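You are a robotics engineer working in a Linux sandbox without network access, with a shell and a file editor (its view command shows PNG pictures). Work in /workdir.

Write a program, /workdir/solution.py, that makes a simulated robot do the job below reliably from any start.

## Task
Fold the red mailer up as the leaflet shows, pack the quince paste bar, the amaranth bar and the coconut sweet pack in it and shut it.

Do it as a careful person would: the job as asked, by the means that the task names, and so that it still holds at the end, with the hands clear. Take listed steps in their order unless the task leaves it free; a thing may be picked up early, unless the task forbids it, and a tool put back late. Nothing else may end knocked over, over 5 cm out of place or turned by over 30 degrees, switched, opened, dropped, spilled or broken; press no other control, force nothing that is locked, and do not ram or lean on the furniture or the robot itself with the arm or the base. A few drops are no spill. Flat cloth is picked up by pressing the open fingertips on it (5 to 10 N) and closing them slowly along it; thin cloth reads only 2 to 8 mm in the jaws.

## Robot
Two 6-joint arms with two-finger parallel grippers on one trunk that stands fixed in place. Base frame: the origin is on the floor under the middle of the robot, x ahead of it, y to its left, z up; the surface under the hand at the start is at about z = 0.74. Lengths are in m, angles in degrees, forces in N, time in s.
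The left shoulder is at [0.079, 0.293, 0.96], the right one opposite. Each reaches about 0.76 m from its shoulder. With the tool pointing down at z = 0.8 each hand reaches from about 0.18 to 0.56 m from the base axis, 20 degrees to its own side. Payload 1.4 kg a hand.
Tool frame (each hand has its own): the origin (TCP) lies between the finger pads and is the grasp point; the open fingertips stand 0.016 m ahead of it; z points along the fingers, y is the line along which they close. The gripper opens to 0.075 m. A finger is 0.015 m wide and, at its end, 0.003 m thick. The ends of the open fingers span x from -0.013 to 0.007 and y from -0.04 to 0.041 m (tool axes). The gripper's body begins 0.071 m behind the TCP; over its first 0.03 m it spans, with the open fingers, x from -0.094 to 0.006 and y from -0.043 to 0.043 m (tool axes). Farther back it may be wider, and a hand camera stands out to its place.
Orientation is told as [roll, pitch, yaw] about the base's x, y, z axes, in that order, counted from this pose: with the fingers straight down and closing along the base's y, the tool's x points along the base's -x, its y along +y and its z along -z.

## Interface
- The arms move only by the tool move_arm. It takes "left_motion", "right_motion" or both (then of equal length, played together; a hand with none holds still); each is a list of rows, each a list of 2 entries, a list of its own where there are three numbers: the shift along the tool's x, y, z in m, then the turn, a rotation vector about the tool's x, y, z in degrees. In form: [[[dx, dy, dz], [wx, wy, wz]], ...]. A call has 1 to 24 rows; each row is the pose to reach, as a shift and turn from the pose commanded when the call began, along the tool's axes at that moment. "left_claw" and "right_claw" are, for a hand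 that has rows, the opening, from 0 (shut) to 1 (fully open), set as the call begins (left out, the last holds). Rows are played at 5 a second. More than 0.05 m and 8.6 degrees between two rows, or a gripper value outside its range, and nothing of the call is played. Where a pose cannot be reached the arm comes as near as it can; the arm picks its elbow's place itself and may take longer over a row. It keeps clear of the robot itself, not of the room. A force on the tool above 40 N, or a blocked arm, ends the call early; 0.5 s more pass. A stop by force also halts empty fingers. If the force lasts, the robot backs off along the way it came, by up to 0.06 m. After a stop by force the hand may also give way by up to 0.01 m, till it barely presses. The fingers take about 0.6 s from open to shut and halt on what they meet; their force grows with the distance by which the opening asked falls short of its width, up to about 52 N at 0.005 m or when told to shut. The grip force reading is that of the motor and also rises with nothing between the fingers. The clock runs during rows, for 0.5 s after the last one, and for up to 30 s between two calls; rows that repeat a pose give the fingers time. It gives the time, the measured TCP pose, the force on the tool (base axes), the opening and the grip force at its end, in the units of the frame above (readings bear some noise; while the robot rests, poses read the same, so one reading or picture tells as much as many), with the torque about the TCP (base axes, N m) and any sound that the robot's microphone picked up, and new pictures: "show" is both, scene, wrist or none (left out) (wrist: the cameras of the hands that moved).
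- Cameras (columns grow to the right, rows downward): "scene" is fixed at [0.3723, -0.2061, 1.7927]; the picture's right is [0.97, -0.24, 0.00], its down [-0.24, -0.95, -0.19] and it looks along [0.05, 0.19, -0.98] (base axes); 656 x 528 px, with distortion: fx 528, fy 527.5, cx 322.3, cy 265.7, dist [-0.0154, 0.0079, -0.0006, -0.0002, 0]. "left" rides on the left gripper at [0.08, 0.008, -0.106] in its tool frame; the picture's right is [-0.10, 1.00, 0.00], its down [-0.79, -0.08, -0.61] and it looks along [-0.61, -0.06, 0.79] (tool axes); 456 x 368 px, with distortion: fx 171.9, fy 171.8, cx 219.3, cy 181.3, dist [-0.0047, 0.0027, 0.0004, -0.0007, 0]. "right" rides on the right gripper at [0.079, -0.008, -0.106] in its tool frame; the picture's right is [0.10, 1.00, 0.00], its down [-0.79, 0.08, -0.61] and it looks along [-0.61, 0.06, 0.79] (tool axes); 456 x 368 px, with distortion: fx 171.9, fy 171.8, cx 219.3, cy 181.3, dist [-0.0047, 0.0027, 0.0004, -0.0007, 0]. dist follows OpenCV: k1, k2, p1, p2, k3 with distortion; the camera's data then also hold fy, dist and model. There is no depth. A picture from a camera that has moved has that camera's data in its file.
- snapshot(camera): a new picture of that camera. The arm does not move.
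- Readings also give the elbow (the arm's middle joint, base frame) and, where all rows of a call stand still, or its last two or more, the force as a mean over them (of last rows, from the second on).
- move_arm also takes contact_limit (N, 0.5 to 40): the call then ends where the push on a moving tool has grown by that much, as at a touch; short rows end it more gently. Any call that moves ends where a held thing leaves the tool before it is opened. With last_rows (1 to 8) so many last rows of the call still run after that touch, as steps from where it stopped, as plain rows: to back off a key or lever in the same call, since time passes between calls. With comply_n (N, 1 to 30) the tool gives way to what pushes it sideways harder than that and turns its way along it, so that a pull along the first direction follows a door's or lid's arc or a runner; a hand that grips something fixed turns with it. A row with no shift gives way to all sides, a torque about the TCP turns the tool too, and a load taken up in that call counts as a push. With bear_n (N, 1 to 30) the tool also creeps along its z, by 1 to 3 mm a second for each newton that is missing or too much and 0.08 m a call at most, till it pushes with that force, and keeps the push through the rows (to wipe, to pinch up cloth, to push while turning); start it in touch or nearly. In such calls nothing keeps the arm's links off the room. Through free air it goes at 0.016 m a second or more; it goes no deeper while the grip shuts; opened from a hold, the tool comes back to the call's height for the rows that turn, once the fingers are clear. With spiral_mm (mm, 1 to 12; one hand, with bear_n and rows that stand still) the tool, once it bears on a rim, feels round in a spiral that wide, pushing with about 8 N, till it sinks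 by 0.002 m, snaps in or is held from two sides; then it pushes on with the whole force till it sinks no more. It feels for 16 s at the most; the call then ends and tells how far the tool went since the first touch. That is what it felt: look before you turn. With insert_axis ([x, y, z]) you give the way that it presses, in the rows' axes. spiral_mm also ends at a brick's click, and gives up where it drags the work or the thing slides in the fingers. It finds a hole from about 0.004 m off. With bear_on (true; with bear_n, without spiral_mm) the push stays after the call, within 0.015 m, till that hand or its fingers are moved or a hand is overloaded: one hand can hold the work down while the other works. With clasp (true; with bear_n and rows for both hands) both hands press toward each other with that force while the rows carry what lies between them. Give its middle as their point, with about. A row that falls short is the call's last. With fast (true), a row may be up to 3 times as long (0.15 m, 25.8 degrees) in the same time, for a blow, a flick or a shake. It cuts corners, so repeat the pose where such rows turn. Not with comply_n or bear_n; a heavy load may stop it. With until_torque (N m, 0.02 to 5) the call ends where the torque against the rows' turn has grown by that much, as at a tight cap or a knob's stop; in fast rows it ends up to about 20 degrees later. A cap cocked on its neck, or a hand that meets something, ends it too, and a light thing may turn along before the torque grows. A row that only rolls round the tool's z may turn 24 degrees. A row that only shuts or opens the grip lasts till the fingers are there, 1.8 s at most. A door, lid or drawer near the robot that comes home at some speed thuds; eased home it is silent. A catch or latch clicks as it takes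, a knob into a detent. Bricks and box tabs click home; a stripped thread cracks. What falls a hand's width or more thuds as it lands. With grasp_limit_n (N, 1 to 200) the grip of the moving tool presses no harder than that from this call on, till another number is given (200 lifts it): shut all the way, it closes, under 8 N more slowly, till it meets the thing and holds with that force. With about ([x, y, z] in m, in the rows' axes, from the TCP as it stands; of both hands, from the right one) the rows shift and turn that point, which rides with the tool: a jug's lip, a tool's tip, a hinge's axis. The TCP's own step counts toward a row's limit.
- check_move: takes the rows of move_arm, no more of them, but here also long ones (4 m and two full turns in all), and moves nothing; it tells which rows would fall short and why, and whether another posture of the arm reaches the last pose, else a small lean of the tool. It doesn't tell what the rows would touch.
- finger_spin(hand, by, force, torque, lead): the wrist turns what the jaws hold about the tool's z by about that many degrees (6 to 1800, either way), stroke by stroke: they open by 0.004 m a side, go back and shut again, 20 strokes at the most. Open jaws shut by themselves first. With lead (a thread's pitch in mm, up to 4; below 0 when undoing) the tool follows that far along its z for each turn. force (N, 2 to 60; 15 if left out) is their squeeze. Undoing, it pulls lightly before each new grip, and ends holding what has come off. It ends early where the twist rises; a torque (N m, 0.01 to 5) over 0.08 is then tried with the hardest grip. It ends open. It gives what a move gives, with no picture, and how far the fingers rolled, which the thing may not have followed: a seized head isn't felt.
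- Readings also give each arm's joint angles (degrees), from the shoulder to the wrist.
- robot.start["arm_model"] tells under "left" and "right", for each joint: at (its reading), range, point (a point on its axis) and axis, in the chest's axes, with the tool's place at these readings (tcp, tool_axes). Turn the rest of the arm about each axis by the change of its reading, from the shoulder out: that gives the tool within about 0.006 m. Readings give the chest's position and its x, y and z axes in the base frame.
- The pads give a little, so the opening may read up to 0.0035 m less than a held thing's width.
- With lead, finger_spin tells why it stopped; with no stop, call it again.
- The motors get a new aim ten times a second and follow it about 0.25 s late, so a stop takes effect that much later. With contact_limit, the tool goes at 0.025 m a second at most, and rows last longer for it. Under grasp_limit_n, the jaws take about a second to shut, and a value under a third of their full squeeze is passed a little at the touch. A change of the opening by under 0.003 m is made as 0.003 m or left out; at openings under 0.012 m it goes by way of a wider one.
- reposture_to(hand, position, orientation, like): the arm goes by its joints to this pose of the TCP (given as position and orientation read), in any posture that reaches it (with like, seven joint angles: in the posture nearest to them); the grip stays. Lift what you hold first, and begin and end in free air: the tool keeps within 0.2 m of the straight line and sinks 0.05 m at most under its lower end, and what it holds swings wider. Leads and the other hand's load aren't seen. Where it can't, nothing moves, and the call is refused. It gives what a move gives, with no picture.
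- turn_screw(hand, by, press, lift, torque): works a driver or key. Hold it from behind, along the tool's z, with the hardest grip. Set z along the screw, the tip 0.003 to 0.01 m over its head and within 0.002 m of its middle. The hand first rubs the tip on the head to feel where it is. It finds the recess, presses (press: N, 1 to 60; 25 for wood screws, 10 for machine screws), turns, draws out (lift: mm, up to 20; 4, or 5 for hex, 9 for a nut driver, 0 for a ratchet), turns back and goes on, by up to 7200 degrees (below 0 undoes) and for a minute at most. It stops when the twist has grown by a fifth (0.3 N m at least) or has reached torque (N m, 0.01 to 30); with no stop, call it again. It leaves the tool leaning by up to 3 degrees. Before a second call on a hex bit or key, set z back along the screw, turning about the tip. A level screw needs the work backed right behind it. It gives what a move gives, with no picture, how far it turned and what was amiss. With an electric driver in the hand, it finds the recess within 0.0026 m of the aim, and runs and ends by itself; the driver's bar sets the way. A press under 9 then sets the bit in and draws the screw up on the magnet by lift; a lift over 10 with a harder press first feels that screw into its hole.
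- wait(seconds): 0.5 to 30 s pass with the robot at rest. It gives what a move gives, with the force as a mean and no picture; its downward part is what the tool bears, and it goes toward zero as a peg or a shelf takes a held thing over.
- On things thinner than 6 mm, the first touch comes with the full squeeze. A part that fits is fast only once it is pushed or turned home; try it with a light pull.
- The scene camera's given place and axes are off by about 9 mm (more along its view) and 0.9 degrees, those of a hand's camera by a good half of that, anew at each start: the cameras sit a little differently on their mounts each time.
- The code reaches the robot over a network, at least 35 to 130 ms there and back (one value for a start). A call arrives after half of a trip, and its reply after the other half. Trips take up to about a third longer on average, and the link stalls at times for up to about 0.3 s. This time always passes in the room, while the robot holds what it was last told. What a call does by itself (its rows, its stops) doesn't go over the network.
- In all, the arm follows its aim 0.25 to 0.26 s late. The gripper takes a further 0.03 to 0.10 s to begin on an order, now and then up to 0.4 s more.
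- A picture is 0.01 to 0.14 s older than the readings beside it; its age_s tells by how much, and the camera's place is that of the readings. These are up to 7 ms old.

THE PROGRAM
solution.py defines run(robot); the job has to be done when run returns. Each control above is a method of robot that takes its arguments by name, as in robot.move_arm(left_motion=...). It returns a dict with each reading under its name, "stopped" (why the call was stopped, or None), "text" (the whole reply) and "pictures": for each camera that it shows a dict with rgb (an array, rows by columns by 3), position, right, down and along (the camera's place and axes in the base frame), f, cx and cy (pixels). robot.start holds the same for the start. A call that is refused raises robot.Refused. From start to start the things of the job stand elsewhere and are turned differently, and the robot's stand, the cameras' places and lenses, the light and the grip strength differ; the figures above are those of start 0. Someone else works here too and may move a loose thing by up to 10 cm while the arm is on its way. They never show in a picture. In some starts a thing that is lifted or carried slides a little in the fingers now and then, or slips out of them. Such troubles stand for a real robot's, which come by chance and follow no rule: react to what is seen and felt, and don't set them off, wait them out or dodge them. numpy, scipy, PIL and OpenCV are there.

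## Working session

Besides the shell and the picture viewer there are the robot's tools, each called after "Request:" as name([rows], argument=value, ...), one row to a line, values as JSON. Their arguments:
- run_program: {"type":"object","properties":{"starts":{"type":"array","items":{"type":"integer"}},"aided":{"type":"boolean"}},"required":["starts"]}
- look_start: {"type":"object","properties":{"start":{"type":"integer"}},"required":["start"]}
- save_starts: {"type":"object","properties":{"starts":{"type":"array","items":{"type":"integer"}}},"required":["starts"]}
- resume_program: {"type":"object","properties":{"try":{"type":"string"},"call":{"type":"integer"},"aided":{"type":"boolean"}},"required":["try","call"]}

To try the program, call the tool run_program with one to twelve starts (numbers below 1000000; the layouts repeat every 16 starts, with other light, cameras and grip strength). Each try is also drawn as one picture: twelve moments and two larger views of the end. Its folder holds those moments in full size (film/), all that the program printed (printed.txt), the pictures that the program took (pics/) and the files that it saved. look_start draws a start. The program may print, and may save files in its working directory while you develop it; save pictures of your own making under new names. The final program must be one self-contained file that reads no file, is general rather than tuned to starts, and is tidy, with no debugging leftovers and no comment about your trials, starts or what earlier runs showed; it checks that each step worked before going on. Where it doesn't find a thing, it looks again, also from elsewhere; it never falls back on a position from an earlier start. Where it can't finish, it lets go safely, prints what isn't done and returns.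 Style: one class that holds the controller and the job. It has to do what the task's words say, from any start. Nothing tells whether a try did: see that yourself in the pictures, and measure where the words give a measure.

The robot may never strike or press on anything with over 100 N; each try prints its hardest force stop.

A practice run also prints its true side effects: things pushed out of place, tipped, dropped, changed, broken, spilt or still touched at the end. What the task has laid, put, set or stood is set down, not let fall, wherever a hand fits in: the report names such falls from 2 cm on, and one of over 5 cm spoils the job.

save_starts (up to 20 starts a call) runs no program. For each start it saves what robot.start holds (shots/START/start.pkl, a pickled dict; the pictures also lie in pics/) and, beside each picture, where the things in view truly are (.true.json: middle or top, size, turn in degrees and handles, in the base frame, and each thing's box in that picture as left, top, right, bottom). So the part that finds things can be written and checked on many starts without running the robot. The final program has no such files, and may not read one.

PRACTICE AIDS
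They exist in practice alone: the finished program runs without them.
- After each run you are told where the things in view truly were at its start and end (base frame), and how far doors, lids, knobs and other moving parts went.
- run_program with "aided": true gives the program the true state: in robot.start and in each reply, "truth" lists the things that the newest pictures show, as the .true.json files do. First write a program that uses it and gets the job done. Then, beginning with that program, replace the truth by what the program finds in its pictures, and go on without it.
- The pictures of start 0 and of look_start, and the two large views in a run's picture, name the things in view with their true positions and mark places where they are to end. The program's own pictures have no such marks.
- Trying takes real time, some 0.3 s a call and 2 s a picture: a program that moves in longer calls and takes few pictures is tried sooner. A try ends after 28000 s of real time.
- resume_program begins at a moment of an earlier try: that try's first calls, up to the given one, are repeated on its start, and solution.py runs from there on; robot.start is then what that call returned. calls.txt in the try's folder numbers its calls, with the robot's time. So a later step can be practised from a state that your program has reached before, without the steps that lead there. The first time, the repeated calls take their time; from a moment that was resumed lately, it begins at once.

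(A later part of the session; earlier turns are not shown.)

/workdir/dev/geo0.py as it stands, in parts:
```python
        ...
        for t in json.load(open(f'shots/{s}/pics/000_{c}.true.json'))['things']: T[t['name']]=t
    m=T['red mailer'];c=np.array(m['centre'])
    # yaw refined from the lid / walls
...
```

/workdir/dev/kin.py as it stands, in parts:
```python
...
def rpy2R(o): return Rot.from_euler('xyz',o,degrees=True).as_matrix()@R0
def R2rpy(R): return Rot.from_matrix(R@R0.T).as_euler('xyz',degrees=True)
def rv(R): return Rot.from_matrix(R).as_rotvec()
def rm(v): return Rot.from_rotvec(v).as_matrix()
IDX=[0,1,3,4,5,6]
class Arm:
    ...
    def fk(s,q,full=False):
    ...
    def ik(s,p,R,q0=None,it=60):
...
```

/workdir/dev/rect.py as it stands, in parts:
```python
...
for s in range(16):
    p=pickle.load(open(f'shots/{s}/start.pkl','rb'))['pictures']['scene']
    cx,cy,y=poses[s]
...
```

View /tmp/a.png

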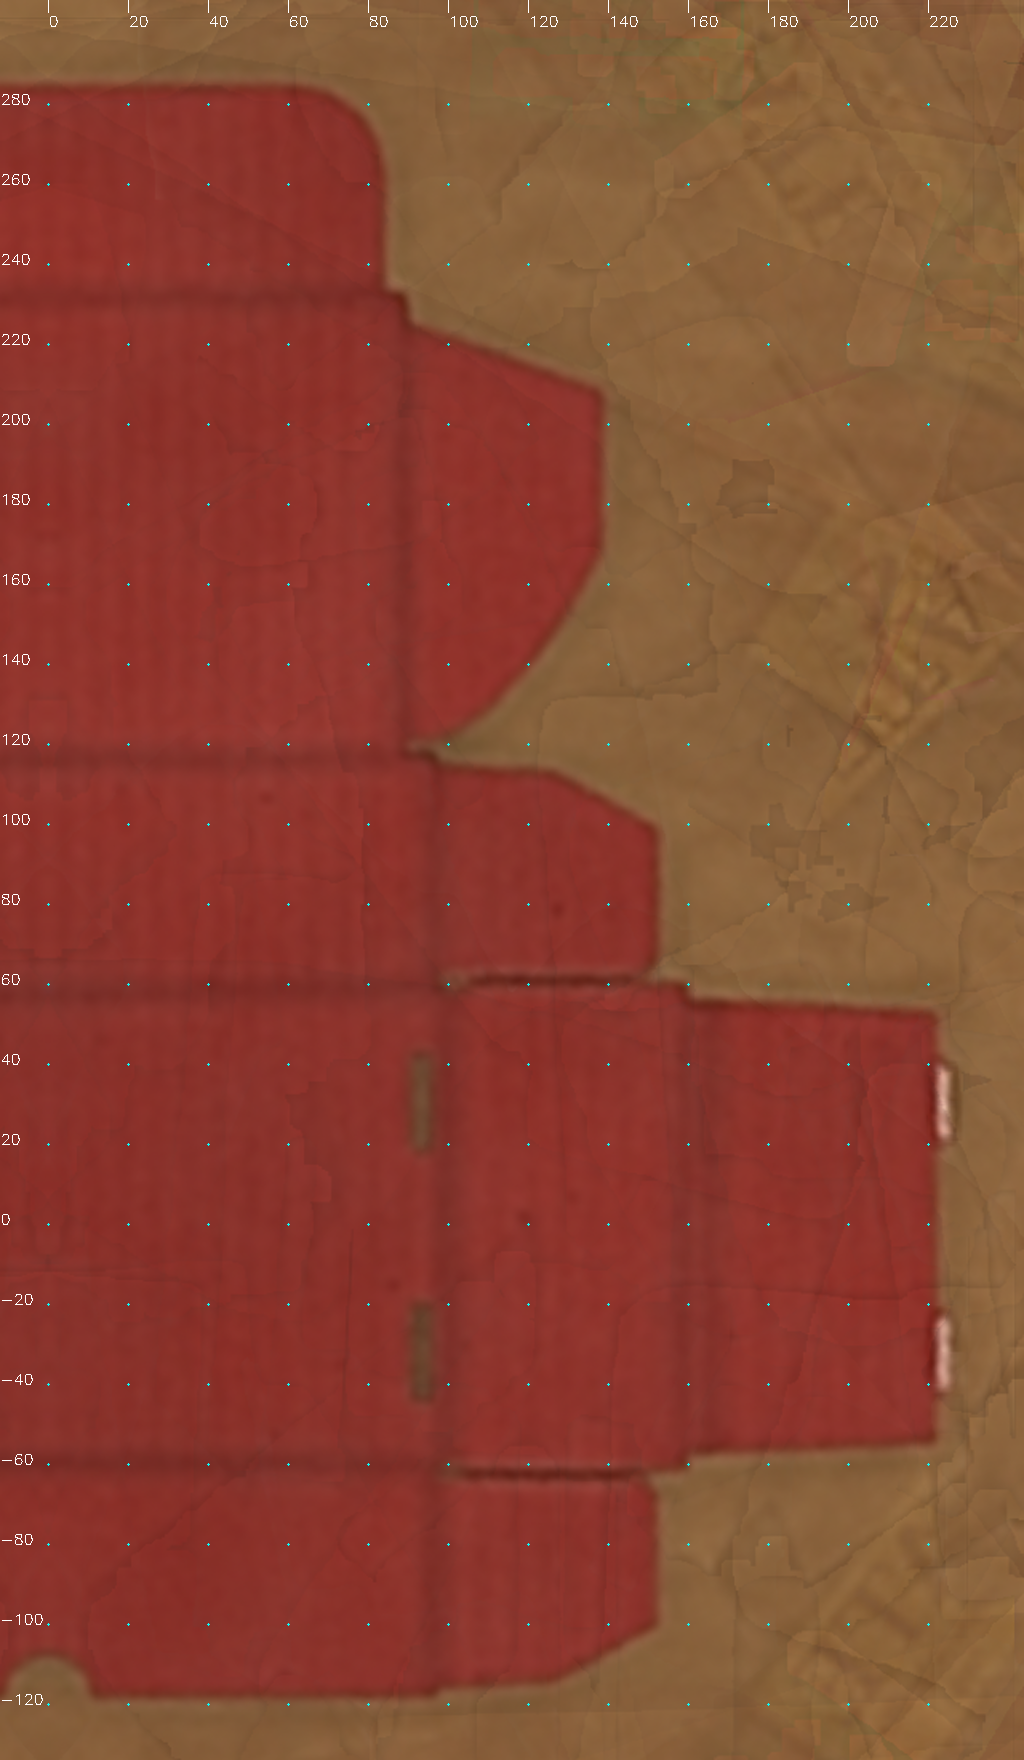

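```bash
cd /workdir; cat > dev/vis.py <<'E'
import numpy as np,cv2
from scipy.optimize import least_squares
from kin import rm,rv
HALF=[(0,-107.5),(5,-108.7),(9,-112),(10.3,-117),(96,-117),(96,-115.3),(125,-113.5),(150,-99.5),(150,-67),(146,-62.5),(146,-60.5),(157.5,-60.5),(157.5,-56.7),(219.5,-53.5),
(219.5,53.5),(157.5,56.7),(157.5,60.5),(146,60.5),(146,62.5),(150,67),(150,99.5),(125,113.5),(96,115.3),(96,118),(88,118),(88,120),(97,122),(110,131),(122,145),(132,159),(137,172),(137,208),(88.3,225),(88.3,232.5),(83.5,232.5),(83.5,264.5),(82,272),(77.6,278.6),(71,283),(63.5,284.5),(0,284.5)]
OUT=np.array(HALF+[(-u,v) for u,v in HALF[::-1][1:-1]],float)/1000
def camR(p):
    R=np.array([p['right'],p['down'],p['along']]).T
    U,_,V=np.linalg.svd(R);return U@V
def proj(p,X):
    z=np.maximum(X[...,2],1e-3);x=X[...,0]/z;y=X[...,1]/z
    k1,k2,p1,p2,k3=p['dist'];r2=np.minimum(x*x+y*y,4);f=1+k1*r2+k2*r2*r2
    return np.stack([p['f']*(x*f+2*p1*x*y+p2*(r2+2*x*x))+p['cx'],p['fy']*(y*f+p1*(r2+2*y*y)+2*p2*x*y)+p['cy']],-1)
def samples(step=0.005):
    P=[];T=[]
    for a,b in zip(OUT,np.roll(OUT,-1,0)):
        L=np.linalg.norm(b-a)
        if L<0.007: continue
        n=max(1,int((L-0.004)/step))
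        for k in range(n):
            P.append(a+(b-a)*(0.002+(k+.5)/n*(L-0.004))/L);T.append((b-a)/L)
    return np.array(P),np.array(T)
SP,ST=samples()
def classes(rgb):
    im=cv2.GaussianBlur(rgb.astype(np.float32),(0,0),0.6)
    r,g,b=cv2.split(im)
    return r,g,b
def samp(im,uv):
    return cv2.remap(im,uv[...,0].astype(np.float32),uv[...,1].astype(np.float32),cv2.INTER_LINEAR,borderValue=0)
def fit_flat(p,R,t,ranges=(25,16,10,6,4,3,3),draw=None):
    """R,t: camera pose in blank frame (z=0 table)."""
    im=cv2.GaussianBlur(p['rgb'].astype(np.float32),(0,0),0.5)
    R0,t0=R,t
    for rg in ranges:
        N=np.c_[ST[:,1],-ST[:,0]]
        z=np.where(((t[:2]-SP)*N).sum(1)>0,0.0,0.0026)
        P=np.c_[SP,z];X=(P-t)@R
        uv=proj(p,X);d=proj(p,(P+np.c_[ST,z*0]*1e-3-t)@R)-uv;d/=np.linalg.norm(d,axis=1)[:,None]+1e-9
        n=np.c_[-d[:,1],d[:,0]]
        s=np.arange(-rg-3,rg+3.01,0.5)
        c=samp(im,uv[:,None]+n[:,None]*s[None,:,None])
        r,g,b=c[...,0],c[...,1],c[...,2]
        red=(g<0.52*r)&((g-b)<0.25*(r-b))&(r>35)
        wood=(g>0.55*r)&((g-b)>0.3*(r-b))&(r-b>0.35*r)&(r>35)
        k=len(s);I=np.arange(6,k-6)
        ok=red[:,I-6]&red[:,I-4]&wood[:,I+4]&wood[:,I+6]
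        q=g-0.5*r
        cross=(q[:,I]<0)&(q[:,I+1]>=0)&ok
        cost=np.where(cross,np.abs(s[I]),1e9);j=cost.argmin(1);good=(cost.min(1)<1e8)&(X[:,2]>0.03);j=I[j]
        a=np.arange(len(j));off=s[j]+0.5*(-q[a,j])/(q[a,j+1]-q[a,j]+1e-6)
        tgt=(uv+n*off[:,None])[good];Pg=P[good];ng=n[good]
        if good.sum()<15: return R,t,0,9
        def res(x):
            Rn=rm(x[:3])@R;tn=t+x[3:]
            return np.r_[((proj(p,(Pg-tn)@Rn)-tgt)*ng).sum(1),rv(Rn@R0.T)/0.1,(tn-t0)/0.02]
        o=least_squares(res,np.zeros(6),loss='cauchy',f_scale=max(0.5,rg/5),x_scale=[1,1,1,.2,.2,.2])
        R=rm(o.x[:3])@R;t=t+o.x[3:]
    e=o.fun[:-6]
    if draw:
        v=cv2.resize(p['rgb'][...,::-1],None,fx=3,fy=3,interpolation=cv2.INTER_CUBIC)
        for a in proj(p,(P-t)@R): cv2.circle(v,tuple(np.clip((a+.5)*3-.5,-9e3,9e3).round().astype(int)),1,(0,255,0),-1)
        for a in tgt: cv2.circle(v,tuple(((a+.5)*3-.5).round().astype(int)),1,(255,255,0),-1)
        cv2.imwrite(draw,v)
    return R,t,int((np.abs(e)<1).sum()),float(np.median(np.abs(e))*1.48)
E
cat > dev/bot.py <<'E'
import numpy as np,pickle,time
from kin import *
from vis import *
np.set_printoptions(precision=4,suppress=True,linewidth=200)
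H=('left','right')
def Rz(a): return rm([0,0,np.radians(a)])
def Rx(a): return rm([np.radians(a),0,0])
def Ry(a): return rm([0,np.radians(a),0])
class Bot:
    def __init__(s,robot):
        s.r=robot;s.last=robot.start;s.log=[];s.n=0
        m=robot.start.get('arm_model') or pickle.load(open('/workdir/shots/0/start.pkl','rb'))['arm_model']
        s.arm={h:Arm(m[h]) for h in H}
        s.cmd={h:s.pose(h) for h in H};s.truth={}
        s.take(robot.start)
    def take(s,r):
        if 'left_position' in r: s.last=r
        for t in r.get('truth') or []: s.truth[t['name'].replace('red mailer ','')]=t
        s.now={t['name'].replace('red mailer ',''):t for t in r.get('truth') or []}
        if r.get('stopped'): print('STOPPED',r['stopped'])
        for l in r['text'].split('\n'):
            if 'sound' in l or 'heard' in l: print('   ',l)
        return r
    def pose(s,h): return np.array(s.last[h+'_position']),rpy2R(s.last[h+'_orientation'])
    def q(s,h): return np.radians(s.last[h+'_joint angles'])[IDX]
    def jump(s,h,p,R):
        q,e=s.arm[h].ik(np.array(p),R,s.q(h))
        r=s.take(s.r.reposture_to(hand=h,position=list(map(float,p)),orientation=list(map(float,R2rpy(R))),like=list(map(float,np.insert(np.degrees(q),2,0)))))
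        s.cmd[h]=(np.array(p,float),R);return r
    def move(s,paths,step=0.03,turn=8,hold=0,claw={},**kw):
        n=max(len(v) for v in paths.values())
        P={h:[s.cmd[h]]+[(np.array(p,float),R) for p,R in v]+[(np.array(v[-1][0],float),v[-1][1])]*(n-len(v)) for h,v in paths.items()}
        rows={h:[] for h in P}
        for i in range(n):
            k=max(max(np.linalg.norm(v[i+1][0]-v[i][0])/step,np.degrees(np.linalg.norm(rv(v[i+1][1]@v[i][1].T)))/turn) for v in P.values())
            k=max(1,int(np.ceil(k-1e-6)))
            for h,v in P.items():
                w=rv(v[i+1][1]@v[i][1].T)
                rows[h]+=[(v[i][0]+(v[i+1][0]-v[i][0])*j/k,rm(w*j/k)@v[i][1]) for j in range(1,k+1)]
        for h in rows: rows[h]+=[rows[h][-1]]*hold
        N=len(next(iter(rows.values())))
        for a in range(0,N,24):
            args=dict(kw)
            for h in rows:
                p0,R0_=s.cmd[h]
                args[h+'_motion']=[[(R0_.T@(p-p0)).tolist(),np.degrees(rv(R0_.T@R)).tolist()] for p,R in rows[h][a:a+24]]
                if h in claw: args[h+'_claw']=claw[h]
            r=s.take(s.r.move_arm(**args))
            for h in rows: s.cmd[h]=rows[h][a:a+24][-1]
            if r['stopped']:
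                for h in rows: s.cmd[h]=s.pose(h)
                break
        return r
    def snap(s,c,tag=''):
        r=s.take(s.r.snapshot(camera=c));p=r['pictures'][c]
        s.log.append(dict(tag=tag,cam=c,pic=p,read={k:v for k,v in s.last.items() if k not in('pictures','truth','arm_model')},cmd=dict(s.cmd),truth=r.get('truth')))
        return p
    def save(s): pickle.dump(s.log,open('log.pkl','wb'))
    def show(s,h,tag=''):
        p,R=s.pose(h);pc,Rc=s.cmd[h]
        print(tag,h,'pos',p,'err mm',((p-pc)*1000).round(1),'deg',np.degrees(rv(R@Rc.T)).round(1),'F',s.last.get(h+'_mean force',s.last[h+'_ft_force']),'open',s.last[h+'_opening'])
E
cat > solution.py <<'E'
import sys
sys.path.insert(0,'/workdir/dev')
from bot import *
def run(robot):
    b=Bot(robot)
    for h,g in (('left',1),('right',-1)):
        b.move({h:[(b.cmd[h][0]*[1,0,1]+[0,0.36*g,0],R0)]},claw={h:0})
    b.snap('scene')
    for h,g in (('right',-1),('left',1)):
        for p,R in [((.33,.1,.86),R0),((.33,.1,.78),R0),((.36,.02,.78),R0),((.36,.02,.78),Rz(-45*g)@R0),((.36,.02,.78),Rz(-90*g)@R0),((.36,.02,.78),Rz(40*g)@R0),((.36,.02,.78),R0),
                    ((.36,.1,.78),Rz(-45*g)@Ry(-25)@R0),((.36,.15,.78),Rz(-45*g)@Ry(-45)@R0),((.36,.2,.78),Rx(-45*g)@R0),((.30,.1,.78),R0),((.33,.1,.78),R0),((.33,.1,.86),R0)]:
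            p=np.array(p)*[1,g,1]
            q,e=b.arm[h].ik(p,R,b.q(h))
            if e>1e-3: print('unreach',p,e);continue
            b.move({h:[(p,R)]},hold=2);b.show(h);b.snap(h)
        for z in [.78,.76,.755,.75,.745,.74,.735,.73,.72,.74,.75,.76,.78]:
            b.move({h:[((.36,.06*g,z),R0)]},hold=3,step=0.01);b.show(h,z)
            if z in (.76,.75,.74,.72):b.snap(h,z)
        b.move({h:[((.33,.1*g,.86),R0),((.3,.36*g,.95),R0)]})
    b.save()
E
```

```text
(no output)
```

Request:
run_program(starts=[12], aided=true)

```text
start 12: the program ran to its end; ended at 115 s after 97 calls; force stops 3, the hardest at 52 N; side effects: none; picture: runs/003_start12/film.png
truly, at the start (base frame, m): red mailer middle [0.386, 0.015, 0.741], turned -84.0 degrees; quince paste bar middle [0.333, 0.281, 0.75], turned -149.0 degrees; red mailer inside top [0.39, 0.016, 0.743], turned -84.0 degrees; amaranth bar middle [0.581, 0.278, 0.749], turned 22.0 degrees; coconut sweet pack middle [0.531, -0.208, 0.749], turned -17.0 degrees; red mailer right front ear middle [0.314, -0.115, 0.741], turned to -0.0 degrees (shut 90.0, open 0.0); red mailer right outer wall middle [0.401, -0.112, 0.741], turned to -0.0 degrees (shut 90.0, open 0.0); red mailer right wall top middle [0.404, -0.144, 0.741], turned to 0.0 degrees (shut 90.0, open 0.0); red mailer right inner wall middle [0.408, -0.175, 0.741], turned to 0.0 degrees (shut 90.0, open 0.0); red mailer front wall middle [0.299, 0.005, 0.741], turned to 0.0 degrees (shut 90.0, open 0.0); red mailer right back ear middle [0.486, -0.096, 0.741], turned to 0.0 degrees (shut 90.0, open 0.0); red mailer left front ear middle [0.287, 0.126, 0.741], turned to -0.0 degrees (shut 90.0, open 0.0); red mailer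 left inner wall middle [0.365, 0.206, 0.741], turned to 0.0 degrees (shut 90.0, open 0.0); red mailer left wall top middle [0.369, 0.174, 0.741], turned to 0.0 degrees (shut 90.0, open 0.0); red mailer left outer wall middle [0.372, 0.142, 0.741], turned to -0.0 degrees (shut 90.0, open 0.0); red mailer back wall middle [0.474, 0.025, 0.741], turned to -0.0 degrees (shut 90.0, open 0.0)
truly, at the end (base frame, m): red mailer middle [0.385, 0.014, 0.742], turned -84.0 degrees; quince paste bar middle [0.333, 0.281, 0.75], turned -149.0 degrees; red mailer inside top [0.389, 0.014, 0.743], turned -84.0 degrees; amaranth bar middle [0.581, 0.278, 0.749], turned 22.0 degrees; coconut sweet pack middle [0.531, -0.208, 0.749], turned -17.0 degrees; red mailer left inner wall middle [0.364, 0.205, 0.742], turned to -0.0 degrees (shut 90.0, open 0.0); red mailer left wall top middle [0.367, 0.173, 0.742], turned to 0.0 degrees (shut 90.0, open 0.0); red mailer right inner wall middle [0.406, -0.176, 0.742], turned to -0.0 degrees (shut 90.0, open 0.0); red mailer left outer wall middle [0.371, 0.141, 0.742], turned to 0.1 degrees (shut 90.0, open 0.0); red mailer right wall top middle [0.402, -0.145, 0.742], turned to -0.0 degrees (shut 90.0, open 0.0); red mailer left front ear middle [0.285, 0.125, 0.742], turned to 0.0 degrees (shut 90.0, open 0.0); red mailer right front ear middle [0.312, -0.116, 0.742], turned to 0.1 degrees (shut 90.0, open 0.0); red mailer right outer wall middle [0.399, -0.113, 0.742], turned to 0.1 degrees (shut 90.0, open 0.0); red mailer left back ear middle [0.458, 0.144, 0.742], turned to 0.1 degrees (shut 90.0, open 0.0); red mailer right back ear middle [0.484, -0.097, 0.742], turned to 0.0 degrees (shut 90.0, open 0.0); red mailer left lid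 wing middle [0.547, 0.141, 0.742], turned to -0.0 degrees (shut 90.0, open 0.0)
truly, parts that move: red mailer right front ear turns from 90 (shut) to 0 (open) degrees: -0 at the start, -0 to 0.1 on the way, 0.1 at the end; red mailer right outer wall turns from 90 (shut) to 0 (open) degrees: -0 at the start, -0 to 0.1 on the way, 0.1 at the end; red mailer right wall top turns from 90 (shut) to 0 (open) degrees: 0 at the start, 0 to 0 on the way, -0 at the end; red mailer right inner wall turns from 90 (shut) to 0 (open) degrees: 0 at the start, 0 to 0 on the way, -0 at the end; red mailer front wall turns from 90 (shut) to 0 (open) degrees: 0 at the start, 0 to 0.1 on the way, 0.1 at the end; red mailer right back ear turns from 90 (shut) to 0 (open) degrees: 0 at the start, 0 to 0 on the way, 0 at the end; red mailer left front ear turns from 90 (shut) to 0 (open) degrees: -0 at the start, -0 to -0 on the way, 0 at the end; red mailer left inner wall turns from 90 (shut) to 0 (open) degrees: 0 at the start, 0 to 0 on the way, -0 at the end
 0.0223 0.7799] err mm [ 2.2  2.3 -0.1] deg [-0.2  0.1  0.6] F [-2.29, 1.81, 0.82] open 0.0
 left pos [0.3607 0.1025 0.7788] err mm [ 0.7  2.5 -1.2] deg [0.2 0.3 0.8] F [1.42, -1.25, -0.87] open 0.0
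 left pos [0.3611 0.1527 0.7783] err mm [ 1.1  2.7 -1.7] deg [0.3 0.6 0.7] F [1.29, -0.01, -1.49] open 0.0
 left pos [0.3607 0.2028 0.7793] err mm [ 0.7  2.8 -0.7] deg [0.1 0.  0.2] F [-1.88, -0.73, 1.04] open 0.0
 left pos [0.3019 0.102  0.7792] err mm [ 1.9  2.  -0.8] deg [-0.1  0.3  0. ] F [-1.53, 1.02, 0.94] open 0.0
 left pos [0.3309 0.1015 0.7797] err mm [ 0.9  1.5 -0.3] deg [-0.   0.3  0.3] F [-1.48, 0.79, 1.1] open 0.0
 left pos [0.3313 0.1015 0.8582] err mm [ 1.3  1.5 -1.8] deg [0.1 0.4 0.2] F [-0.06, -0.02, -0.86] open 0.0
0.78 left pos [0.3607 0.0621 0.7794] err mm [ 0.7  2.1 -0.6] deg [ 0.1  0.5 -0. ] F [-2.27, 2.19, 0.6] open 0.0
0.76 left pos [0.362  0.0619 0.7604] err mm [2.  1.9 0.4] deg [-0.   0.3  0.1] F [0.11, 0.09, 0.95] open 0.0
0.755 left pos [0.3616 0.0621 0.759 ] err mm [1.6 2.1 4. ] deg [0.1 0.5 0.1] F [0.56, 0.12, 9.55] open 0.0
0.75 left pos [0.3615 0.0622 0.7581] err mm [1.5 2.2 8.1] deg [-0.   0.7  0.1] F [1.4, 0.39, 16.91] open 0.0
0.745 left pos [0.3609 0.0622 0.7574] err mm [ 0.9  2.2 12.4] deg [-0.1  0.9  0.1] F [-0.35, 2.09, 25.17] open 0.0
0.74 left pos [0.3581 0.0639 0.754 ] err mm [-1.9  3.9 14. ] deg [0.3 1.7 0.1] F [0.24, 2.88, 29.7] open 0.0
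0.735 left pos [0.357  0.0645 0.7519] err mm [-3.   4.5 16.9] deg [0.5 2.  0.1] F [0.21, 3.48, 34.22] open 0.0
STOPPED stopped in row 3 (left hand): the force on the tool passed its limit at 43 N (the readings are from after the stop); the commanded pose is now the measured one
0.73 left pos [0.3576 0.0647 0.7586] err mm [0. 0. 0.] deg [0. 0. 0.] F [0.41, 3.73, 41.23] open 0.0005
STOPPED stopped in row 4 (left hand): the force on the tool passed its limit at 52 N (the readings are from after the stop); the commanded pose is now the measured one
0.72 left pos [0.3547 0.0664 0.7591] err mm [0. 0. 0.] deg [0. 0. 0.] F [1.8, 0.0, 13.3] open 0.0
0.74 left pos [0.3505 0.0685 0.7521] err mm [-9.5  8.5 12.1] deg [ 1.8  2.8 -0.2] F [2.91, 3.49, 37.04] open 0.0
0.75 left pos [0.3531 0.0664 0.757 ] err mm [-6.9  6.4  7. ] deg [ 1.5  1.9 -0.4] F [2.03, 3.2, 27.63] open 0.0
0.76 left pos [0.3546 0.0655 0.7591] err mm [-5.4  5.5 -0.9] deg [ 1.3  1.2 -0.4] F [2.77, 0.59, 11.63] open 0.0
0.78 left pos [0.3588 0.062  0.7719] err mm [-1.2  2.  -8.1] deg [ 0.5 -0.  -0.5] F [-0.07, 0.52, -0.72] open 0.0
```

```bash
cd /workdir; head -32 runs/003_start12/printed.txt | cut -c1-150; cat > dev/he.py <<'E'
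import sys;sys.path.insert(0,'/workdir/dev')
from bot import *
L=pickle.load(open(sys.argv[1]+'/log.pkl','rb'))
cx,cy,y=pickle.load(open('dev/poses.pkl','rb'))[int(sys.argv[2])]
Rb=Rz(np.degrees(y));tb=np.array([cx,cy,.74])
np.set_printoptions(precision=1)
out=[]
for i,e in enumerate(L):
    if e['cam']=='scene': continue
    p=e['pic'];h=e['cam']
    Rc=camR(p);tc=p['position']
    R,t,n,sd=fit_flat(p,Rb.T@Rc,Rb.T@(tc-tb),draw=f'/tmp/f{i}.png')
    Rt=Rb@R;tt=Rb@t+tb
    pm=np.array(e['read'][h+'_position']);Rm=rpy2R(e['read'][h+'_orientation'])
    D=Rt@Rc.T
    ptrue=tt+D@(pm-tc)
    print(i,h,e['tag'],n,round(sd,2),'q',np.array(e['read'][h+'_joint angles'])[IDX],'dTCP',(ptrue-pm)*1000,'dR base',np.degrees(rv(D)),'tool',np.degrees(Rm.T@rv(D)))
E
python3 dev/he.py runs/003_start12 12
```

```text
 right pos [ 0.3291 -0.1005  0.8601] err mm [-0.9 -0.5  0.1] deg [0.2 0.1 0.1] F [-2.2, -1.2, 0.14] open 0.0
 right pos [ 0.3288 -0.0998  0.7811] err mm [-1.2  0.2  1.1] deg [0.2 0.1 0.1] F [-0.73, -0.79, 1.21] open 0.0
 right pos [ 0.3597 -0.0196  0.7815] err mm [-0.3  0.4  1.5] deg [ 0.4 -0.1  0.1] F [-2.19, -1.53, 0.94] open 0.0
 right pos [ 0.3603 -0.0202  0.7802] err mm [ 0.3 -0.2  0.2] deg [ 0.1 -0.1 -0.2] F [-1.27, -1.45, 0.7] open 0.0
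 right pos [ 0.359  -0.0206  0.7794] err mm [-1.  -0.6 -0.6] deg [-0.3  0.  -0.1] F [2.78, 2.8, -1.07] open 0.0
 right pos [ 0.3591 -0.0208  0.7791] err mm [-0.9 -0.8 -0.9] deg [-0.3  0.4  0.1] F [2.61, 2.18, -1.27] open 0.0
 right pos [ 0.3592 -0.0205  0.7796] err mm [-0.8 -0.5 -0.4] deg [-0.1  0.  -0.1] F [0.83, 0.39, -0.35] open 0.0
 right pos [ 0.3602 -0.1007  0.7799] err mm [ 0.2 -0.7 -0.1] deg [-0.3 -0.2  0. ] F [1.94, 1.4, -1.08] open 0.0
 right pos [ 0.3605 -0.1503  0.7794] err mm [ 0.5 -0.3 -0.6] deg [-0.3  0.2  0. ] F [0.93, -0.11, -0.19] open 0.0
 right pos [ 0.3607 -0.2008  0.7802] err mm [ 0.7 -0.8  0.2] deg [-0.4 -0.2 -0. ] F [-1.14, 0.59, 0.9] open 0.0
 right pos [ 0.3005 -0.0995  0.7805] err mm [0.5 0.5 0.5] deg [ 0.2  0.1 -0. ] F [-2.07, -0.81, 0.5] open 0.0
 right pos [ 0.3304 -0.0997  0.7811] err mm [0.4 0.3 1.1] deg [ 0.3 -0.  -0.1] F [-2.04, -1.25, 0.71] open 0.0
 right pos [ 0.3292 -0.1002  0.8589] err mm [-0.8 -0.2 -1.1] deg [ 0.1  0.2 -0.1] F [0.04, 0.16, -0.98] open 0.0
0.78 right pos [ 0.3593 -0.0606  0.7806] err mm [-0.7 -0.6  0.6] deg [0.1 0.2 0.1] F [-2.25, -1.96, 0.65] open 0.0
0.76 right pos [ 0.3592 -0.0598  0.7611] err mm [-0.8  0.2  1.1] deg [ 0.2  0.2 -0. ] F [-0.02, -0.22, 1.15] open 0.0
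0.755 right pos [ 0.3595 -0.0599  0.7587] err mm [-0.5  0.1  3.7] deg [ 0.2  0.2 -0. ] F [0.92, 0.08, 6.55] open 0.0
0.75 right pos [ 0.3592 -0.0596  0.7575] err mm [-0.8  0.4  7.5] deg [0.1 0.2 0.1] F [-1.17, -1.7, 14.17] open 0.0
0.745 right pos [ 0.3587 -0.0601  0.7567] err mm [-1.3 -0.1 11.7] deg [-0.   0.4  0.1] F [2.16, 0.32, 22.49] open 0.0
0.74 right pos [ 0.3568 -0.0614  0.7547] err mm [-3.2 -1.4 14.7] deg [-0.2  1.1  0.1] F [2.14, 0.08, 28.66] open 0.0
0.735 right pos [ 0.355  -0.0624  0.7507] err mm [-5.  -2.4 15.7] deg [-0.5  1.6  0.1] F [1.69, -0.76, 30.74] open 0.0
0.73 right pos [ 0.3549 -0.0628  0.7499] err mm [-5.1 -2.8 19.9] deg [-0.6  1.9  0.1] F [1.07, -1.69, 36.83] open 0.0
STOPPED stopped in row 2 (right hand): the force on the tool passed its limit at 48 N (the readings are from after the stop); the commanded pose is no
0.72 right pos [ 0.3549 -0.0613  0.7574] err mm [0. 0. 0.] deg [0. 0. 0.] F [0.3, -0.6, 13.6] open 0.0003
0.74 right pos [ 0.3511 -0.0642  0.7504] err mm [-8.9 -4.2 10.4] deg [-0.8  2.7  0.1] F [2.38, -0.66, 33.12] open 0.0003
0.75 right pos [ 0.3531 -0.0627  0.7552] err mm [-6.9 -2.7  5.2] deg [-0.4  2.2  0.2] F [3.4, 0.23, 24.74] open 0.0003
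0.76 right pos [ 0.3552 -0.061   0.7581] err mm [-4.8 -1.  -1.9] deg [-0.2  1.3  0.2] F [3.05, 0.99, 11.18] open 0.0003
0.78 right pos [ 0.3592 -0.0607  0.7714] err mm [-0.8 -0.7 -8.6] deg [-0.3  0.2  0.2] F [0.67, 0.4, -1.63] open 0.0
 left pos [0.3308 0.1015 0.8598] err mm [ 0.8  1.5 -0.2] deg [-0.2  0.4  0.1] F [-2.36, 1.19, -0.22] open 0.0
 left pos [0.3308 0.1014 0.78  ] err mm [0.8 1.4 0. ] deg [-0.2  0.3  0.2] F [-0.07, -0.39, 1.13] open 0.0
 left pos [0.3606 0.022  0.7798] err mm [ 0.6  2.  -0.2] deg [-0.3  0.3  0.2] F [-2.21, 1.47, 0.8] open 0.0
 left pos [0.3621 0.022  0.7797] err mm [ 2.1  2.  -0.3] deg [-0.   0.1  0.7] F [0.19, -0.32, -0.19] open 0.0
 left pos [0.3621 0.0221 0.7789] err mm [ 2.1  2.1 -1.1] deg [0.1 0.3 0.5] F [-0.04, 0.34, -0.31] open 0.0
1 right  174 0.33 q [32.4 26.5 99.7 53.8 89.8 32.3] dTCP [-0.6 -5.  -2. ] dR base [-2.8  0.7  3. ] tool [ 2.8  0.7 -3. ]
2 right  126 0.36 q [ 32.5  35.1 106.4  38.3  89.8  32.4] dTCP [ 0.9 -5.7 -3.3] dR base [-2.6  0.7  2.9] tool [ 2.6  0.7 -2.9]
3 right  153 0.37 q [39.1 48.3 82.3 49.1 89.7 39. ] dTCP [ 0.6 -5.4 -3.2] dR base [-2.9  0.5  3. ] tool [ 2.9  0.5 -3. ]
4 right  137 0.31 q [43.1 51.  77.4 51.5 90.  -1.6] dTCP [ 3.3 -9.  -1.9] dR base [-2.6  0.7  2.9] tool [ 1.3  2.4 -2.9]
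5 right  93 0.29 q [ 47.3  48.4  82.7  49.2  90.2 -42.6] dTCP [ 5.1 -8.8 -1.8] dR base [-2.9  1.   2.9] tool [-0.9  2.9 -2.9]
6 right  110 0.33 q [37.  44.  91.  45.6 90.  76.9] dTCP [-0.2 -2.3 -4.4] dR base [-3.5  0.8  3. ] tool [ 3.2 -1.7 -3. ]
7 right  148 0.34 q [39.2 48.6 82.2 49.2 90.1 39.3] dTCP [ 1.8 -6.4 -3. ] dR base [-2.9  0.6  2.7] tool [ 2.9  0.6 -2.7]
8 right  167 0.35 q [ 32.7  24.1 126.6   4.9  85.1 -11.3] dTCP [ 1.4 -6.2 -8.3] dR base [-3.   0.8  2.1] tool [ 0.5  2.7 -2.6]
9 right  141 0.24 q [ 20.4  17.4 151.1 -30.5  73.  -18.1] dTCP [  4.4  -3.1 -14.7] dR base [-2.4  0.8  1.5] tool [-0.2  2.3 -1.9]
10 right  167 0.26 q [ -2.9  38.8 114.9  28.9  45.5  -4. ] dTCP [ 0.6  2.4 -7.4] dR base [-1.1  0.6  2.2] tool [ 1.   2.  -1.2]
11 right  131 0.34 q [ 35.1  31.2 113.4  35.3  89.8  35. ] dTCP [ 1.2 -5.3 -3.2] dR base [-2.6  0.7  3. ] tool [ 2.6  0.7 -3. ]
12 right  129 0.35 q [ 32.4  35.3 106.1  38.4  89.8  32.5] dTCP [ 0.8 -4.9 -3.1] dR base [-2.6  0.7  2.9] tool [ 2.6  0.7 -2.9]
13 right  172 0.31 q [32.4 26.8 99.4 53.9 89.8 32.5] dTCP [-0.4 -4.9 -2.5] dR base [-2.8  0.7  3. ] tool [ 2.8  0.7 -3. ]
14 right 0.76 119 0.43 q [34.9 46.2 91.7 42.1 89.8 34.9] dTCP [ 1.4 -6.  -2.8] dR base [-2.8  0.8  2.8] tool [ 2.8  0.8 -2.8]
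15 right 0.75 117 0.48 q [34.9 46.7 91.7 41.7 89.8 34.9] dTCP [ 1.7 -6.1 -1.2] dR base [-2.7  0.8  2.7] tool [ 2.7  0.8 -2.7]
16 right 0.74 119 0.47 q [34.8 47.3 91.5 42.2 89.5 34.7] dTCP [ 3.8 -4.1  1.9] dR base [-2.3  0.4  2.7] tool [ 2.4  0.4 -2.7]
17 right 0.72 124 0.47 q [34.7 47.3 90.9 43.6 88.8 34.5] dTCP [ 2.4 -4.3 -0.5] dR base [-2.6  0.8  2.7] tool [ 2.7  0.8 -2.6]
18 right 0.74 123 0.48 q [34.8 48.2 91.5 43.  89.1 34.6] dTCP [ 6.3 -1.6  6.3] dR base [-1.9  0.   2.7] tool [ 2.   0.  -2.6]
19 right 0.75 123 0.46 q [34.8 47.4 91.4 43.2 89.1 34.6] dTCP [ 4.2 -3.1  1.6] dR base [-2.2  0.6  2.7] tool [ 2.3  0.6 -2.6]
20 right 0.76 118 0.46 q [34.9 46.8 91.6 42.8 89.4 34.7] dTCP [ 1.8 -4.7 -1.3] dR base [-2.6  1.   2.7] tool [ 2.7  1.  -2.7]
21 left  191 0.35 q [32.1 27.  99.1 54.2 89.6 32.2] dTCP [  6.  -10.9  -6.1] dR base [-1.4 -5.6 -4.1] tool [ 1.4 -5.6  4.1]
22 left  141 0.34 q [ 32.   35.5 106.1  38.5  89.6  32.3] dTCP [  7.  -11.   -6.5] dR base [-1.4 -5.7 -4.1] tool [ 1.4 -5.7  4.1]
23 left  134 0.36 q [38.7 48.6 82.1 49.3 89.6 38.9] dTCP [  6.4 -11.6  -6.3] dR base [-1.8 -5.2 -4.1] tool [ 1.8 -5.2  4.1]
24 left  109 0.16 q [42.8 51.3 77.2 51.7 89.9 -1.6] dTCP [  6.3 -18.6  -6.9] dR base [-2.2 -4.8 -4. ] tool [-1.8 -5.   4. ]
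25 left  85 0.2 q [ 46.7  48.7  82.2  49.4  89.8 -42.7] dTCP [  1.1 -24.1  -5.3] dR base [-2.4 -4.2 -3.9] tool [-4.1 -2.4  3.9]
26 left  128 0.35 q [36.6 44.1 90.9 45.5 90.  76.9] dTCP [ 4.  -7.7 -5.5] dR base [-1.1 -5.3 -4. ] tool [ 4.2 -3.4  3.9]
27 left  129 0.37 q [38.6 48.7 81.9 49.3 89.8 39.2] dTCP [  7.8 -10.3  -6.5] dR base [-1.7 -5.2 -3.9] tool [ 1.8 -5.2  4. ]
28 left  129 0.36 q [ 32.3  24.4 126.4   5.   85.  -10.9] dTCP [  7.2 -15.4   5.9] dR base [-0.7 -6.2 -3.4] tool [-2.1 -4.9  4.7]
29 left  172 0.25 q [ 20.1  17.6 151.  -30.3  73.2 -17.7] dTCP [ 5.8 -8.5 14.4] dR base [ 0.7 -7.1 -1.7] tool [-2.7 -4.6  5.1]
30 left  158 0.25 q [ -3.4  39.3 114.6  29.3  45.2  -4.4] dTCP [ 4.2 -5.1 -9.4] dR base [ 1.4 -8.1 -2.9] tool [-1.3 -3.7  7.8]
31 left  153 0.4 q [ 34.6  31.6 113.2  35.4  89.8  34.6] dTCP [  7.4 -11.6  -6.7] dR base [-1.6 -5.6 -4. ] tool [ 1.5 -5.6  4. ]
32 left  138 0.3 q [ 32.1  35.6 106.   38.6  89.8  32.5] dTCP [  7.6 -10.1  -6.5] dR base [-1.3 -5.7 -3.9] tool [ 1.3 -5.7  3.9]
33 left  195 0.35 q [32.1 27.3 99.  54.1 89.8 32.4] dTCP [ 6.5 -9.8 -6.3] dR base [-1.3 -5.6 -3.9] tool [ 1.3 -5.6  3.9]
34 left 0.76 100 0.28 q [34.4 46.6 91.1 42.6 89.8 34.5] dTCP [  8.  -11.1  -5.9] dR base [-1.3 -5.2 -3.6] tool [ 1.3 -5.2  3.6]
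35 left 0.75 98 0.25 q [34.4 47.  91.  42.5 89.6 34.5] dTCP [  8.5 -11.4  -4.1] dR base [-1.4 -5.3 -3.5] tool [ 1.4 -5.3  3.5]
36 left 0.74 98 0.26 q [34.3 47.8 90.9 42.9 89.3 34.4] dTCP [ 11.8 -13.   -0.4] dR base [-2.  -5.9 -3.5] tool [ 1.9 -5.9  3.6]
37 left 0.72 97 0.36 q [34.2 47.5 90.5 44.9 89.2 34.2] dTCP [  9.8 -10.6  -6.2] dR base [-1.7 -5.5 -3.6] tool [ 1.5 -5.6  3.6]
38 left 0.74 94 0.33 q [34.7 47.9 91.5 43.9 89.9 34.4] dTCP [ 14.2 -12.8   0.4] dR base [-2.2 -6.3 -3.7] tool [ 2.  -6.5  3.6]
39 left 0.75 94 0.32 q [34.8 47.1 91.5 43.8 90.2 34.4] dTCP [ 11.2 -11.   -4.2] dR base [-1.7 -5.7 -3.7] tool [ 1.5 -5.8  3.6]
40 left 0.76 95 0.36 q [34.9 46.5 91.8 43.3 90.4 34.5] dTCP [ 9.7 -9.9 -6.1] dR base [-1.4 -5.4 -3.7] tool [ 1.3 -5.5  3.6]
```

```bash
cd /workdir; cat > dev/he2.py <<'E'
import sys;sys.path.insert(0,'/workdir/dev')
from bot import *
L=pickle.load(open(sys.argv[1]+'/log.pkl','rb'))
S=int(sys.argv[2])
cx,cy,y=pickle.load(open('dev/poses.pkl','rb'))[S]
st=pickle.load(open(f'shots/{S}/start.pkl','rb'))
Rb=Rz(np.degrees(y));tb=np.array([cx,cy,.74])
np.set_printoptions(precision=1)
for h in H:
    arm=Arm(st['arm_model'][h]);D=[]
    for i,e in enumerate(L):
        if e['cam']!=h or e['tag']: continue
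        p=e['pic'];Rc=camR(p);tc=p['position']
        R,t,n,sd=fit_flat(p,Rb.T@Rc,Rb.T@(tc-tb))
        pm=np.array(e['read'][h+'_position']);Rm=rpy2R(e['read'][h+'_orientation']);q=np.radians(e['read'][h+'_joint angles'])[IDX]
        pf,Rf=arm.fk(q)
        q2,_=arm.ik(pm,Rm,q)
        D.append((q2,Rb@R,Rb@t+tb,Rm.T@Rc,Rm.T@(tc-pm)))
        #print(i,'fk err',(pf-pm)*1000,np.degrees(rv(Rf@Rm.T)),Rm.T@(tc-pm)*1000)
    def res(x,pr=False):
        o=[]
        for q,R,t,Rm,tm in D:
            p,Rt=arm.fk(q+x[:6])
            Rc=Rt@rm(x[6:9])@Rm;tc=p+Rt@(tm+x[9:12])
            ptcp=t-R@Rm.T@rm(x[6:9]).T@(tm+x[9:12])
            o.append(np.r_[(ptcp-p)/0.001,rv(R@Rc.T)/0.005])
            if pr: print((ptcp-p)*1000,np.degrees(rv(R@Rc.T)))
        return np.r_[np.ravel(o),x[:6]/0.05,x[6:9]/0.01,x[9:12]/0.004]
    o=least_squares(res,np.zeros(12));x=o.x
    print(h,'dq',np.degrees(x[:6]),'cam',np.degrees(x[6:9]),x[9:]*1000);res(x,True)
E
python3 dev/he2.py runs/003_start12 12; python3 - <<'E'
import pickle,numpy as np
np.set_printoptions(precision=4,suppress=True,linewidth=200)
import sys;sys.path.insert(0,'/workdir/dev')
from kin import *
for s in range(4):
  st=pickle.load(open(f'/workdir/shots/{s}/start.pkl','rb'))
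  for h in ['left','right']:
    a=Arm(st['arm_model'][h]);p,R,A,P=a.fk(np.radians([0,0,90,90,90,0]),True);print(s,h,p,P.ravel())
E
```

```text
left dq [ 2.1 -1.6  3.5 -6.8  1.4 -2.1] cam [-0.2 -0.6  0.1] [-3.7  0.6  2. ]
[-3.1 -0.7  2.2] [-0.2 -0.   0. ]
[-0.9 -1.6 -0.4] [-0.2 -0.2  0. ]
[-0.2  1.6 -0.7] [-0.   0.2 -0. ]
[-0.5 -0.1 -1.4] [0.4 0.3 0.2]
[-2.  -2.3 -1.3] [0.8 0.5 0.3]
[ 0.5  1.8 -1.1] [ 0.2 -0.2  0.2]
[ 1.1  2.9 -1. ] [0.  0.1 0.2]
[ 1.1 -2.2  1.3] [ 0.5 -0.2 -0.1]
[2.3 1.1 1.8] [ 0.7 -0.6  0.7]
[-1.7  1.8  0.1] [-0.6 -1.4  0.3]
[-0.  -3.2 -0.5] [-0.1 -0.2  0.1]
[-0.3 -0.7 -0.4] [-0.1 -0.1  0.2]
[-2.6  0.4  2. ] [-0.1 -0.   0.2]
right dq [-0.1  2.  -3.4  4.2  2.  -2.7] cam [-0.5 -0.5 -0.2] [3.5 1.4 5. ]
[-0.3  0.4 -0.8] [-0.2 -0.2  0.1]
[ 0.5 -0.7 -0. ] [-0.  -0.2 -0. ]
[1.4 0.9 1.3] [-0.1  0.1  0.1]
[ 3.6 -0.6  1.2] [-0.  0.  0.]
[2.7 0.1 0.6] [-0.1 -0.  -0. ]
[-0.6  2.   1.5] [-0.4  0.4  0.1]
[ 2.7 -0.1  1.5] [-0.1  0.1 -0.2]
[-2.4 -1.5 -1.1] [0.2 0.3 0.1]
[-3.  -0.2 -3. ] [0.8 0.3 0.3]
[ 1.2  3.9 -1.8] [0.2 0.1 0.4]
[ 0.1 -0.8 -0.1] [ 0.  -0.   0.1]
[0.5 0.2 0.2] [ 0.  -0.1 -0. ]
[-0.1  0.6 -1.2] [-0.1 -0.1  0.1]
0 left [0.281  0.3    1.0437] [0.06   0.3    0.9191 0.0801 0.2999 0.96   0.08   0.3    1.224  0.325  0.2999 1.2839 0.3645 0.3    1.21   0.3251 0.3    1.1746]
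0 right [ 0.281  -0.3     1.0437] [ 0.06   -0.3     0.9191  0.08   -0.3     0.96    0.08   -0.3     1.224   0.325  -0.2999  1.2841  0.3645 -0.3     1.2101  0.325  -0.3     1.1748]
1 left [0.2811 0.3    1.0437] [0.06   0.3    0.9191 0.08   0.3    0.96   0.08   0.3    1.224  0.3251 0.2999 1.284  0.3645 0.3    1.21   0.325  0.3    1.1747]
1 right [ 0.281  -0.3     1.0437] [ 0.06   -0.3     0.9191  0.08   -0.2999  0.96    0.08   -0.2999  1.2241  0.325  -0.3     1.284   0.3645 -0.3     1.21    0.3251 -0.3     1.1747]
2 left [0.281  0.3001 1.0437] [0.06   0.3    0.9191 0.08   0.3    0.96   0.08   0.3    1.224  0.3249 0.3    1.284  0.3645 0.3    1.21   0.325  0.3    1.1747]
2 right [ 0.281  -0.3     1.0438] [ 0.06   -0.3     0.9191  0.08   -0.3     0.96    0.08   -0.2999  1.224   0.325  -0.3     1.2841  0.3645 -0.3     1.21    0.325  -0.3     1.1748]
3 left [0.281  0.3001 1.0437] [0.06   0.3    0.9191 0.0799 0.3    0.96   0.08   0.2999 1.224  0.325  0.3    1.284  0.3645 0.3001 1.21   0.325  0.3    1.1747]
3 right [ 0.2811 -0.3     1.0438] [ 0.06   -0.3     0.9191  0.0799 -0.3     0.96    0.0799 -0.3     1.224   0.325  -0.3     1.284   0.3645 -0.3     1.21    0.3251 -0.3     1.1747]
```

```bash
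cd /workdir; cat > solution.py <<'E'
import sys
sys.path.insert(0,'/workdir/dev')
from bot import *
def run(robot):
    b=Bot(robot);h='right'
    c=robot.start['pictures']['scene'];Rc=camR(c)
    p=c['position']+0.40*Rc[:,2]+0.05*Rc[:,0]
    z=Rc[:,0]
    for x,cl in ((Rc[:,1],0),(-Rc[:,1],0),(-Rc[:,2],0),(-Rc[:,2],1),(Rc[:,2],1),(Rc[:,2],0)):
        R=np.array([x,np.cross(z,x),z]).T
        try:
            b.take(robot.reposture_to(hand=h,position=p.tolist(),orientation=R2rpy(R).tolist()));b.cmd[h]=(p,R)
            b.move({h:[(p,R)]},hold=3,claw={h:cl});b.show(h);b.snap('scene')
        except robot.Refused as e: print(e)
    b.save()
E
```

```text
(no output)
```

Request:
run_program(starts=[1])

```text
start 1: the program ran to its end; ended at 10 s after 12 calls; force stops 0; side effects: none; picture: runs/004_start1/film.png
truly, at the start (base frame, m): red mailer middle [0.465, -0.091, 0.741], turned 28.0 degrees; quince paste bar middle [0.363, 0.269, 0.75], turned -73.0 degrees; red mailer inside top [0.464, -0.088, 0.743], turned 28.0 degrees; amaranth bar middle [0.551, 0.308, 0.749], turned 145.0 degrees; coconut sweet pack middle [0.444, -0.336, 0.749], turned 18.0 degrees; red mailer tuck flap middle [0.346, 0.136, 0.741], turned to -0.0 degrees (shut 90.0, open 0.0); red mailer left outer wall middle [0.352, -0.151, 0.741], turned to -0.0 degrees (shut 90.0, open 0.0); red mailer left wall top middle [0.324, -0.166, 0.741], turned to 0.0 degrees (shut 90.0, open 0.0); red mailer left inner wall middle [0.296, -0.18, 0.741], turned to 0.0 degrees (shut 90.0, open 0.0); red mailer left front ear middle [0.399, -0.224, 0.741], turned to -0.0 degrees (shut 90.0, open 0.0); red mailer lid middle [0.384, 0.063, 0.741], turned to -0.0 degrees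 (shut 90.0, open 0.0); red mailer left lid wing middle [0.288, 0.014, 0.741], turned to 0.0 degrees (shut 90.0, open 0.0); red mailer left back ear middle [0.318, -0.071, 0.741], turned to 0.0 degrees (shut 90.0, open 0.0); red mailer back wall middle [0.424, -0.013, 0.741], turned to -0.0 degrees (shut 90.0, open 0.0); red mailer front wall middle [0.506, -0.169, 0.741], turned to 0.0 degrees (shut 90.0, open 0.0); red mailer right lid wing middle [0.48, 0.115, 0.741], turned to 0.0 degrees (shut 90.0, open 0.0)
truly, at the end (base frame, m): red mailer middle [0.465, -0.091, 0.741], turned 28.0 degrees; quince paste bar middle [0.363, 0.269, 0.75], turned -73.0 degrees; red mailer inside top [0.464, -0.088, 0.743], turned 28.0 degrees; amaranth bar middle [0.551, 0.308, 0.749], turned 145.0 degrees; coconut sweet pack middle [0.444, -0.336, 0.749], turned 18.0 degrees; red mailer tuck flap middle [0.346, 0.136, 0.741], turned to -0.0 degrees (shut 90.0, open 0.0); red mailer lid middle [0.384, 0.063, 0.741], turned to -0.0 degrees (shut 90.0, open 0.0); red mailer left lid wing middle [0.288, 0.014, 0.741], turned to 0.0 degrees (shut 90.0, open 0.0); red mailer back wall middle [0.424, -0.013, 0.741], turned to -0.0 degrees (shut 90.0, open 0.0); red mailer right lid wing middle [0.48, 0.115, 0.741], turned to 0.0 degrees (shut 90.0, open 0.0); red mailer left back ear middle [0.318, -0.071, 0.741], turned to 0.0 degrees (shut 90.0, open 0.0); red mailer right back ear middle [0.532, 0.042, 0.741], turned to 0.0 degrees (shut 90.0, open 0.0); red mailer left outer wall middle [0.352, -0.151, 0.741], turned to -0.0 degrees (shut 90.0, open 0.0); red mailer left wall top middle [0.324, -0.166, 0.741], turned to 0.0 degrees (shut 90.0, open 0.0); red mailer left inner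 wall middle [0.296, -0.18, 0.741], turned to 0.0 degrees (shut 90.0, open 0.0); red mailer right outer wall middle [0.578, -0.032, 0.741], turned to -0.0 degrees (shut 90.0, open 0.0)
truly, parts that move: red mailer tuck flap turns from 90 (shut) to 0 (open) degrees: -0 at the start, -0 to -0 on the way, -0 at the end; red mailer left outer wall turns from 90 (shut) to 0 (open) degrees: -0 at the start, -0 to -0 on the way, -0 at the end; red mailer left wall top turns from 90 (shut) to 0 (open) degrees: 0 at the start, 0 to 0 on the way, 0 at the end; red mailer left inner wall turns from 90 (shut) to 0 (open) degrees: 0 at the start, 0 to 0 on the way, 0 at the end; red mailer left front ear turns from 90 (shut) to 0 (open) degrees: -0 at the start, -0 to -0 on the way, -0 at the end; red mailer lid turns from 90 (shut) to 0 (open) degrees: -0 at the start, -0 to -0 on the way, -0 at the end; red mailer left lid wing turns from 90 (shut) to 0 (open) degrees: 0 at the start, 0 to 0 on the way, 0 at the end; red mailer left back ear turns from 90 (shut) to 0 (open) degrees: 0 at the start, 0 to 0 on the way, 0 at the end
 right pos [ 0.3503 -0.4311  1.1581] err mm [-0.2  0.5 -0.1] deg [0.3 0.  0.2] F [0.05, 0.26, 0.01] open 0.0
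it found no way there; nothing moved
it found no way there; nothing moved
it found no way there; nothing moved
 right pos [ 0.3509 -0.4319  1.1583] err mm [ 0.4 -0.3  0.1] deg [-0.   0.2 -0.1] F [0.2, -0.06, -0.25] open 0.075
 right pos [ 0.3513 -0.4311  1.1584] err mm [0.8 0.5 0.2] deg [-0.   0.2 -0.1] F [0.03, -0.78, -0.06] open 0.0
```

```bash
cd /workdir; python3 -c "
import pickle,cv2,numpy as np
L=pickle.load(open('runs/004_start1/log.pkl','rb'))
ims=[cv2.resize((255*(e['pic']['rgb'][130:400,150:480,::-1]/255.)**0.6).astype(np.uint8),None,fx=2,fy=2,interpolation=cv2.INTER_CUBIC) for e in L]
cv2.imwrite('/tmp/a.png',np.hstack(ims))"
```

```text
(no output)
```

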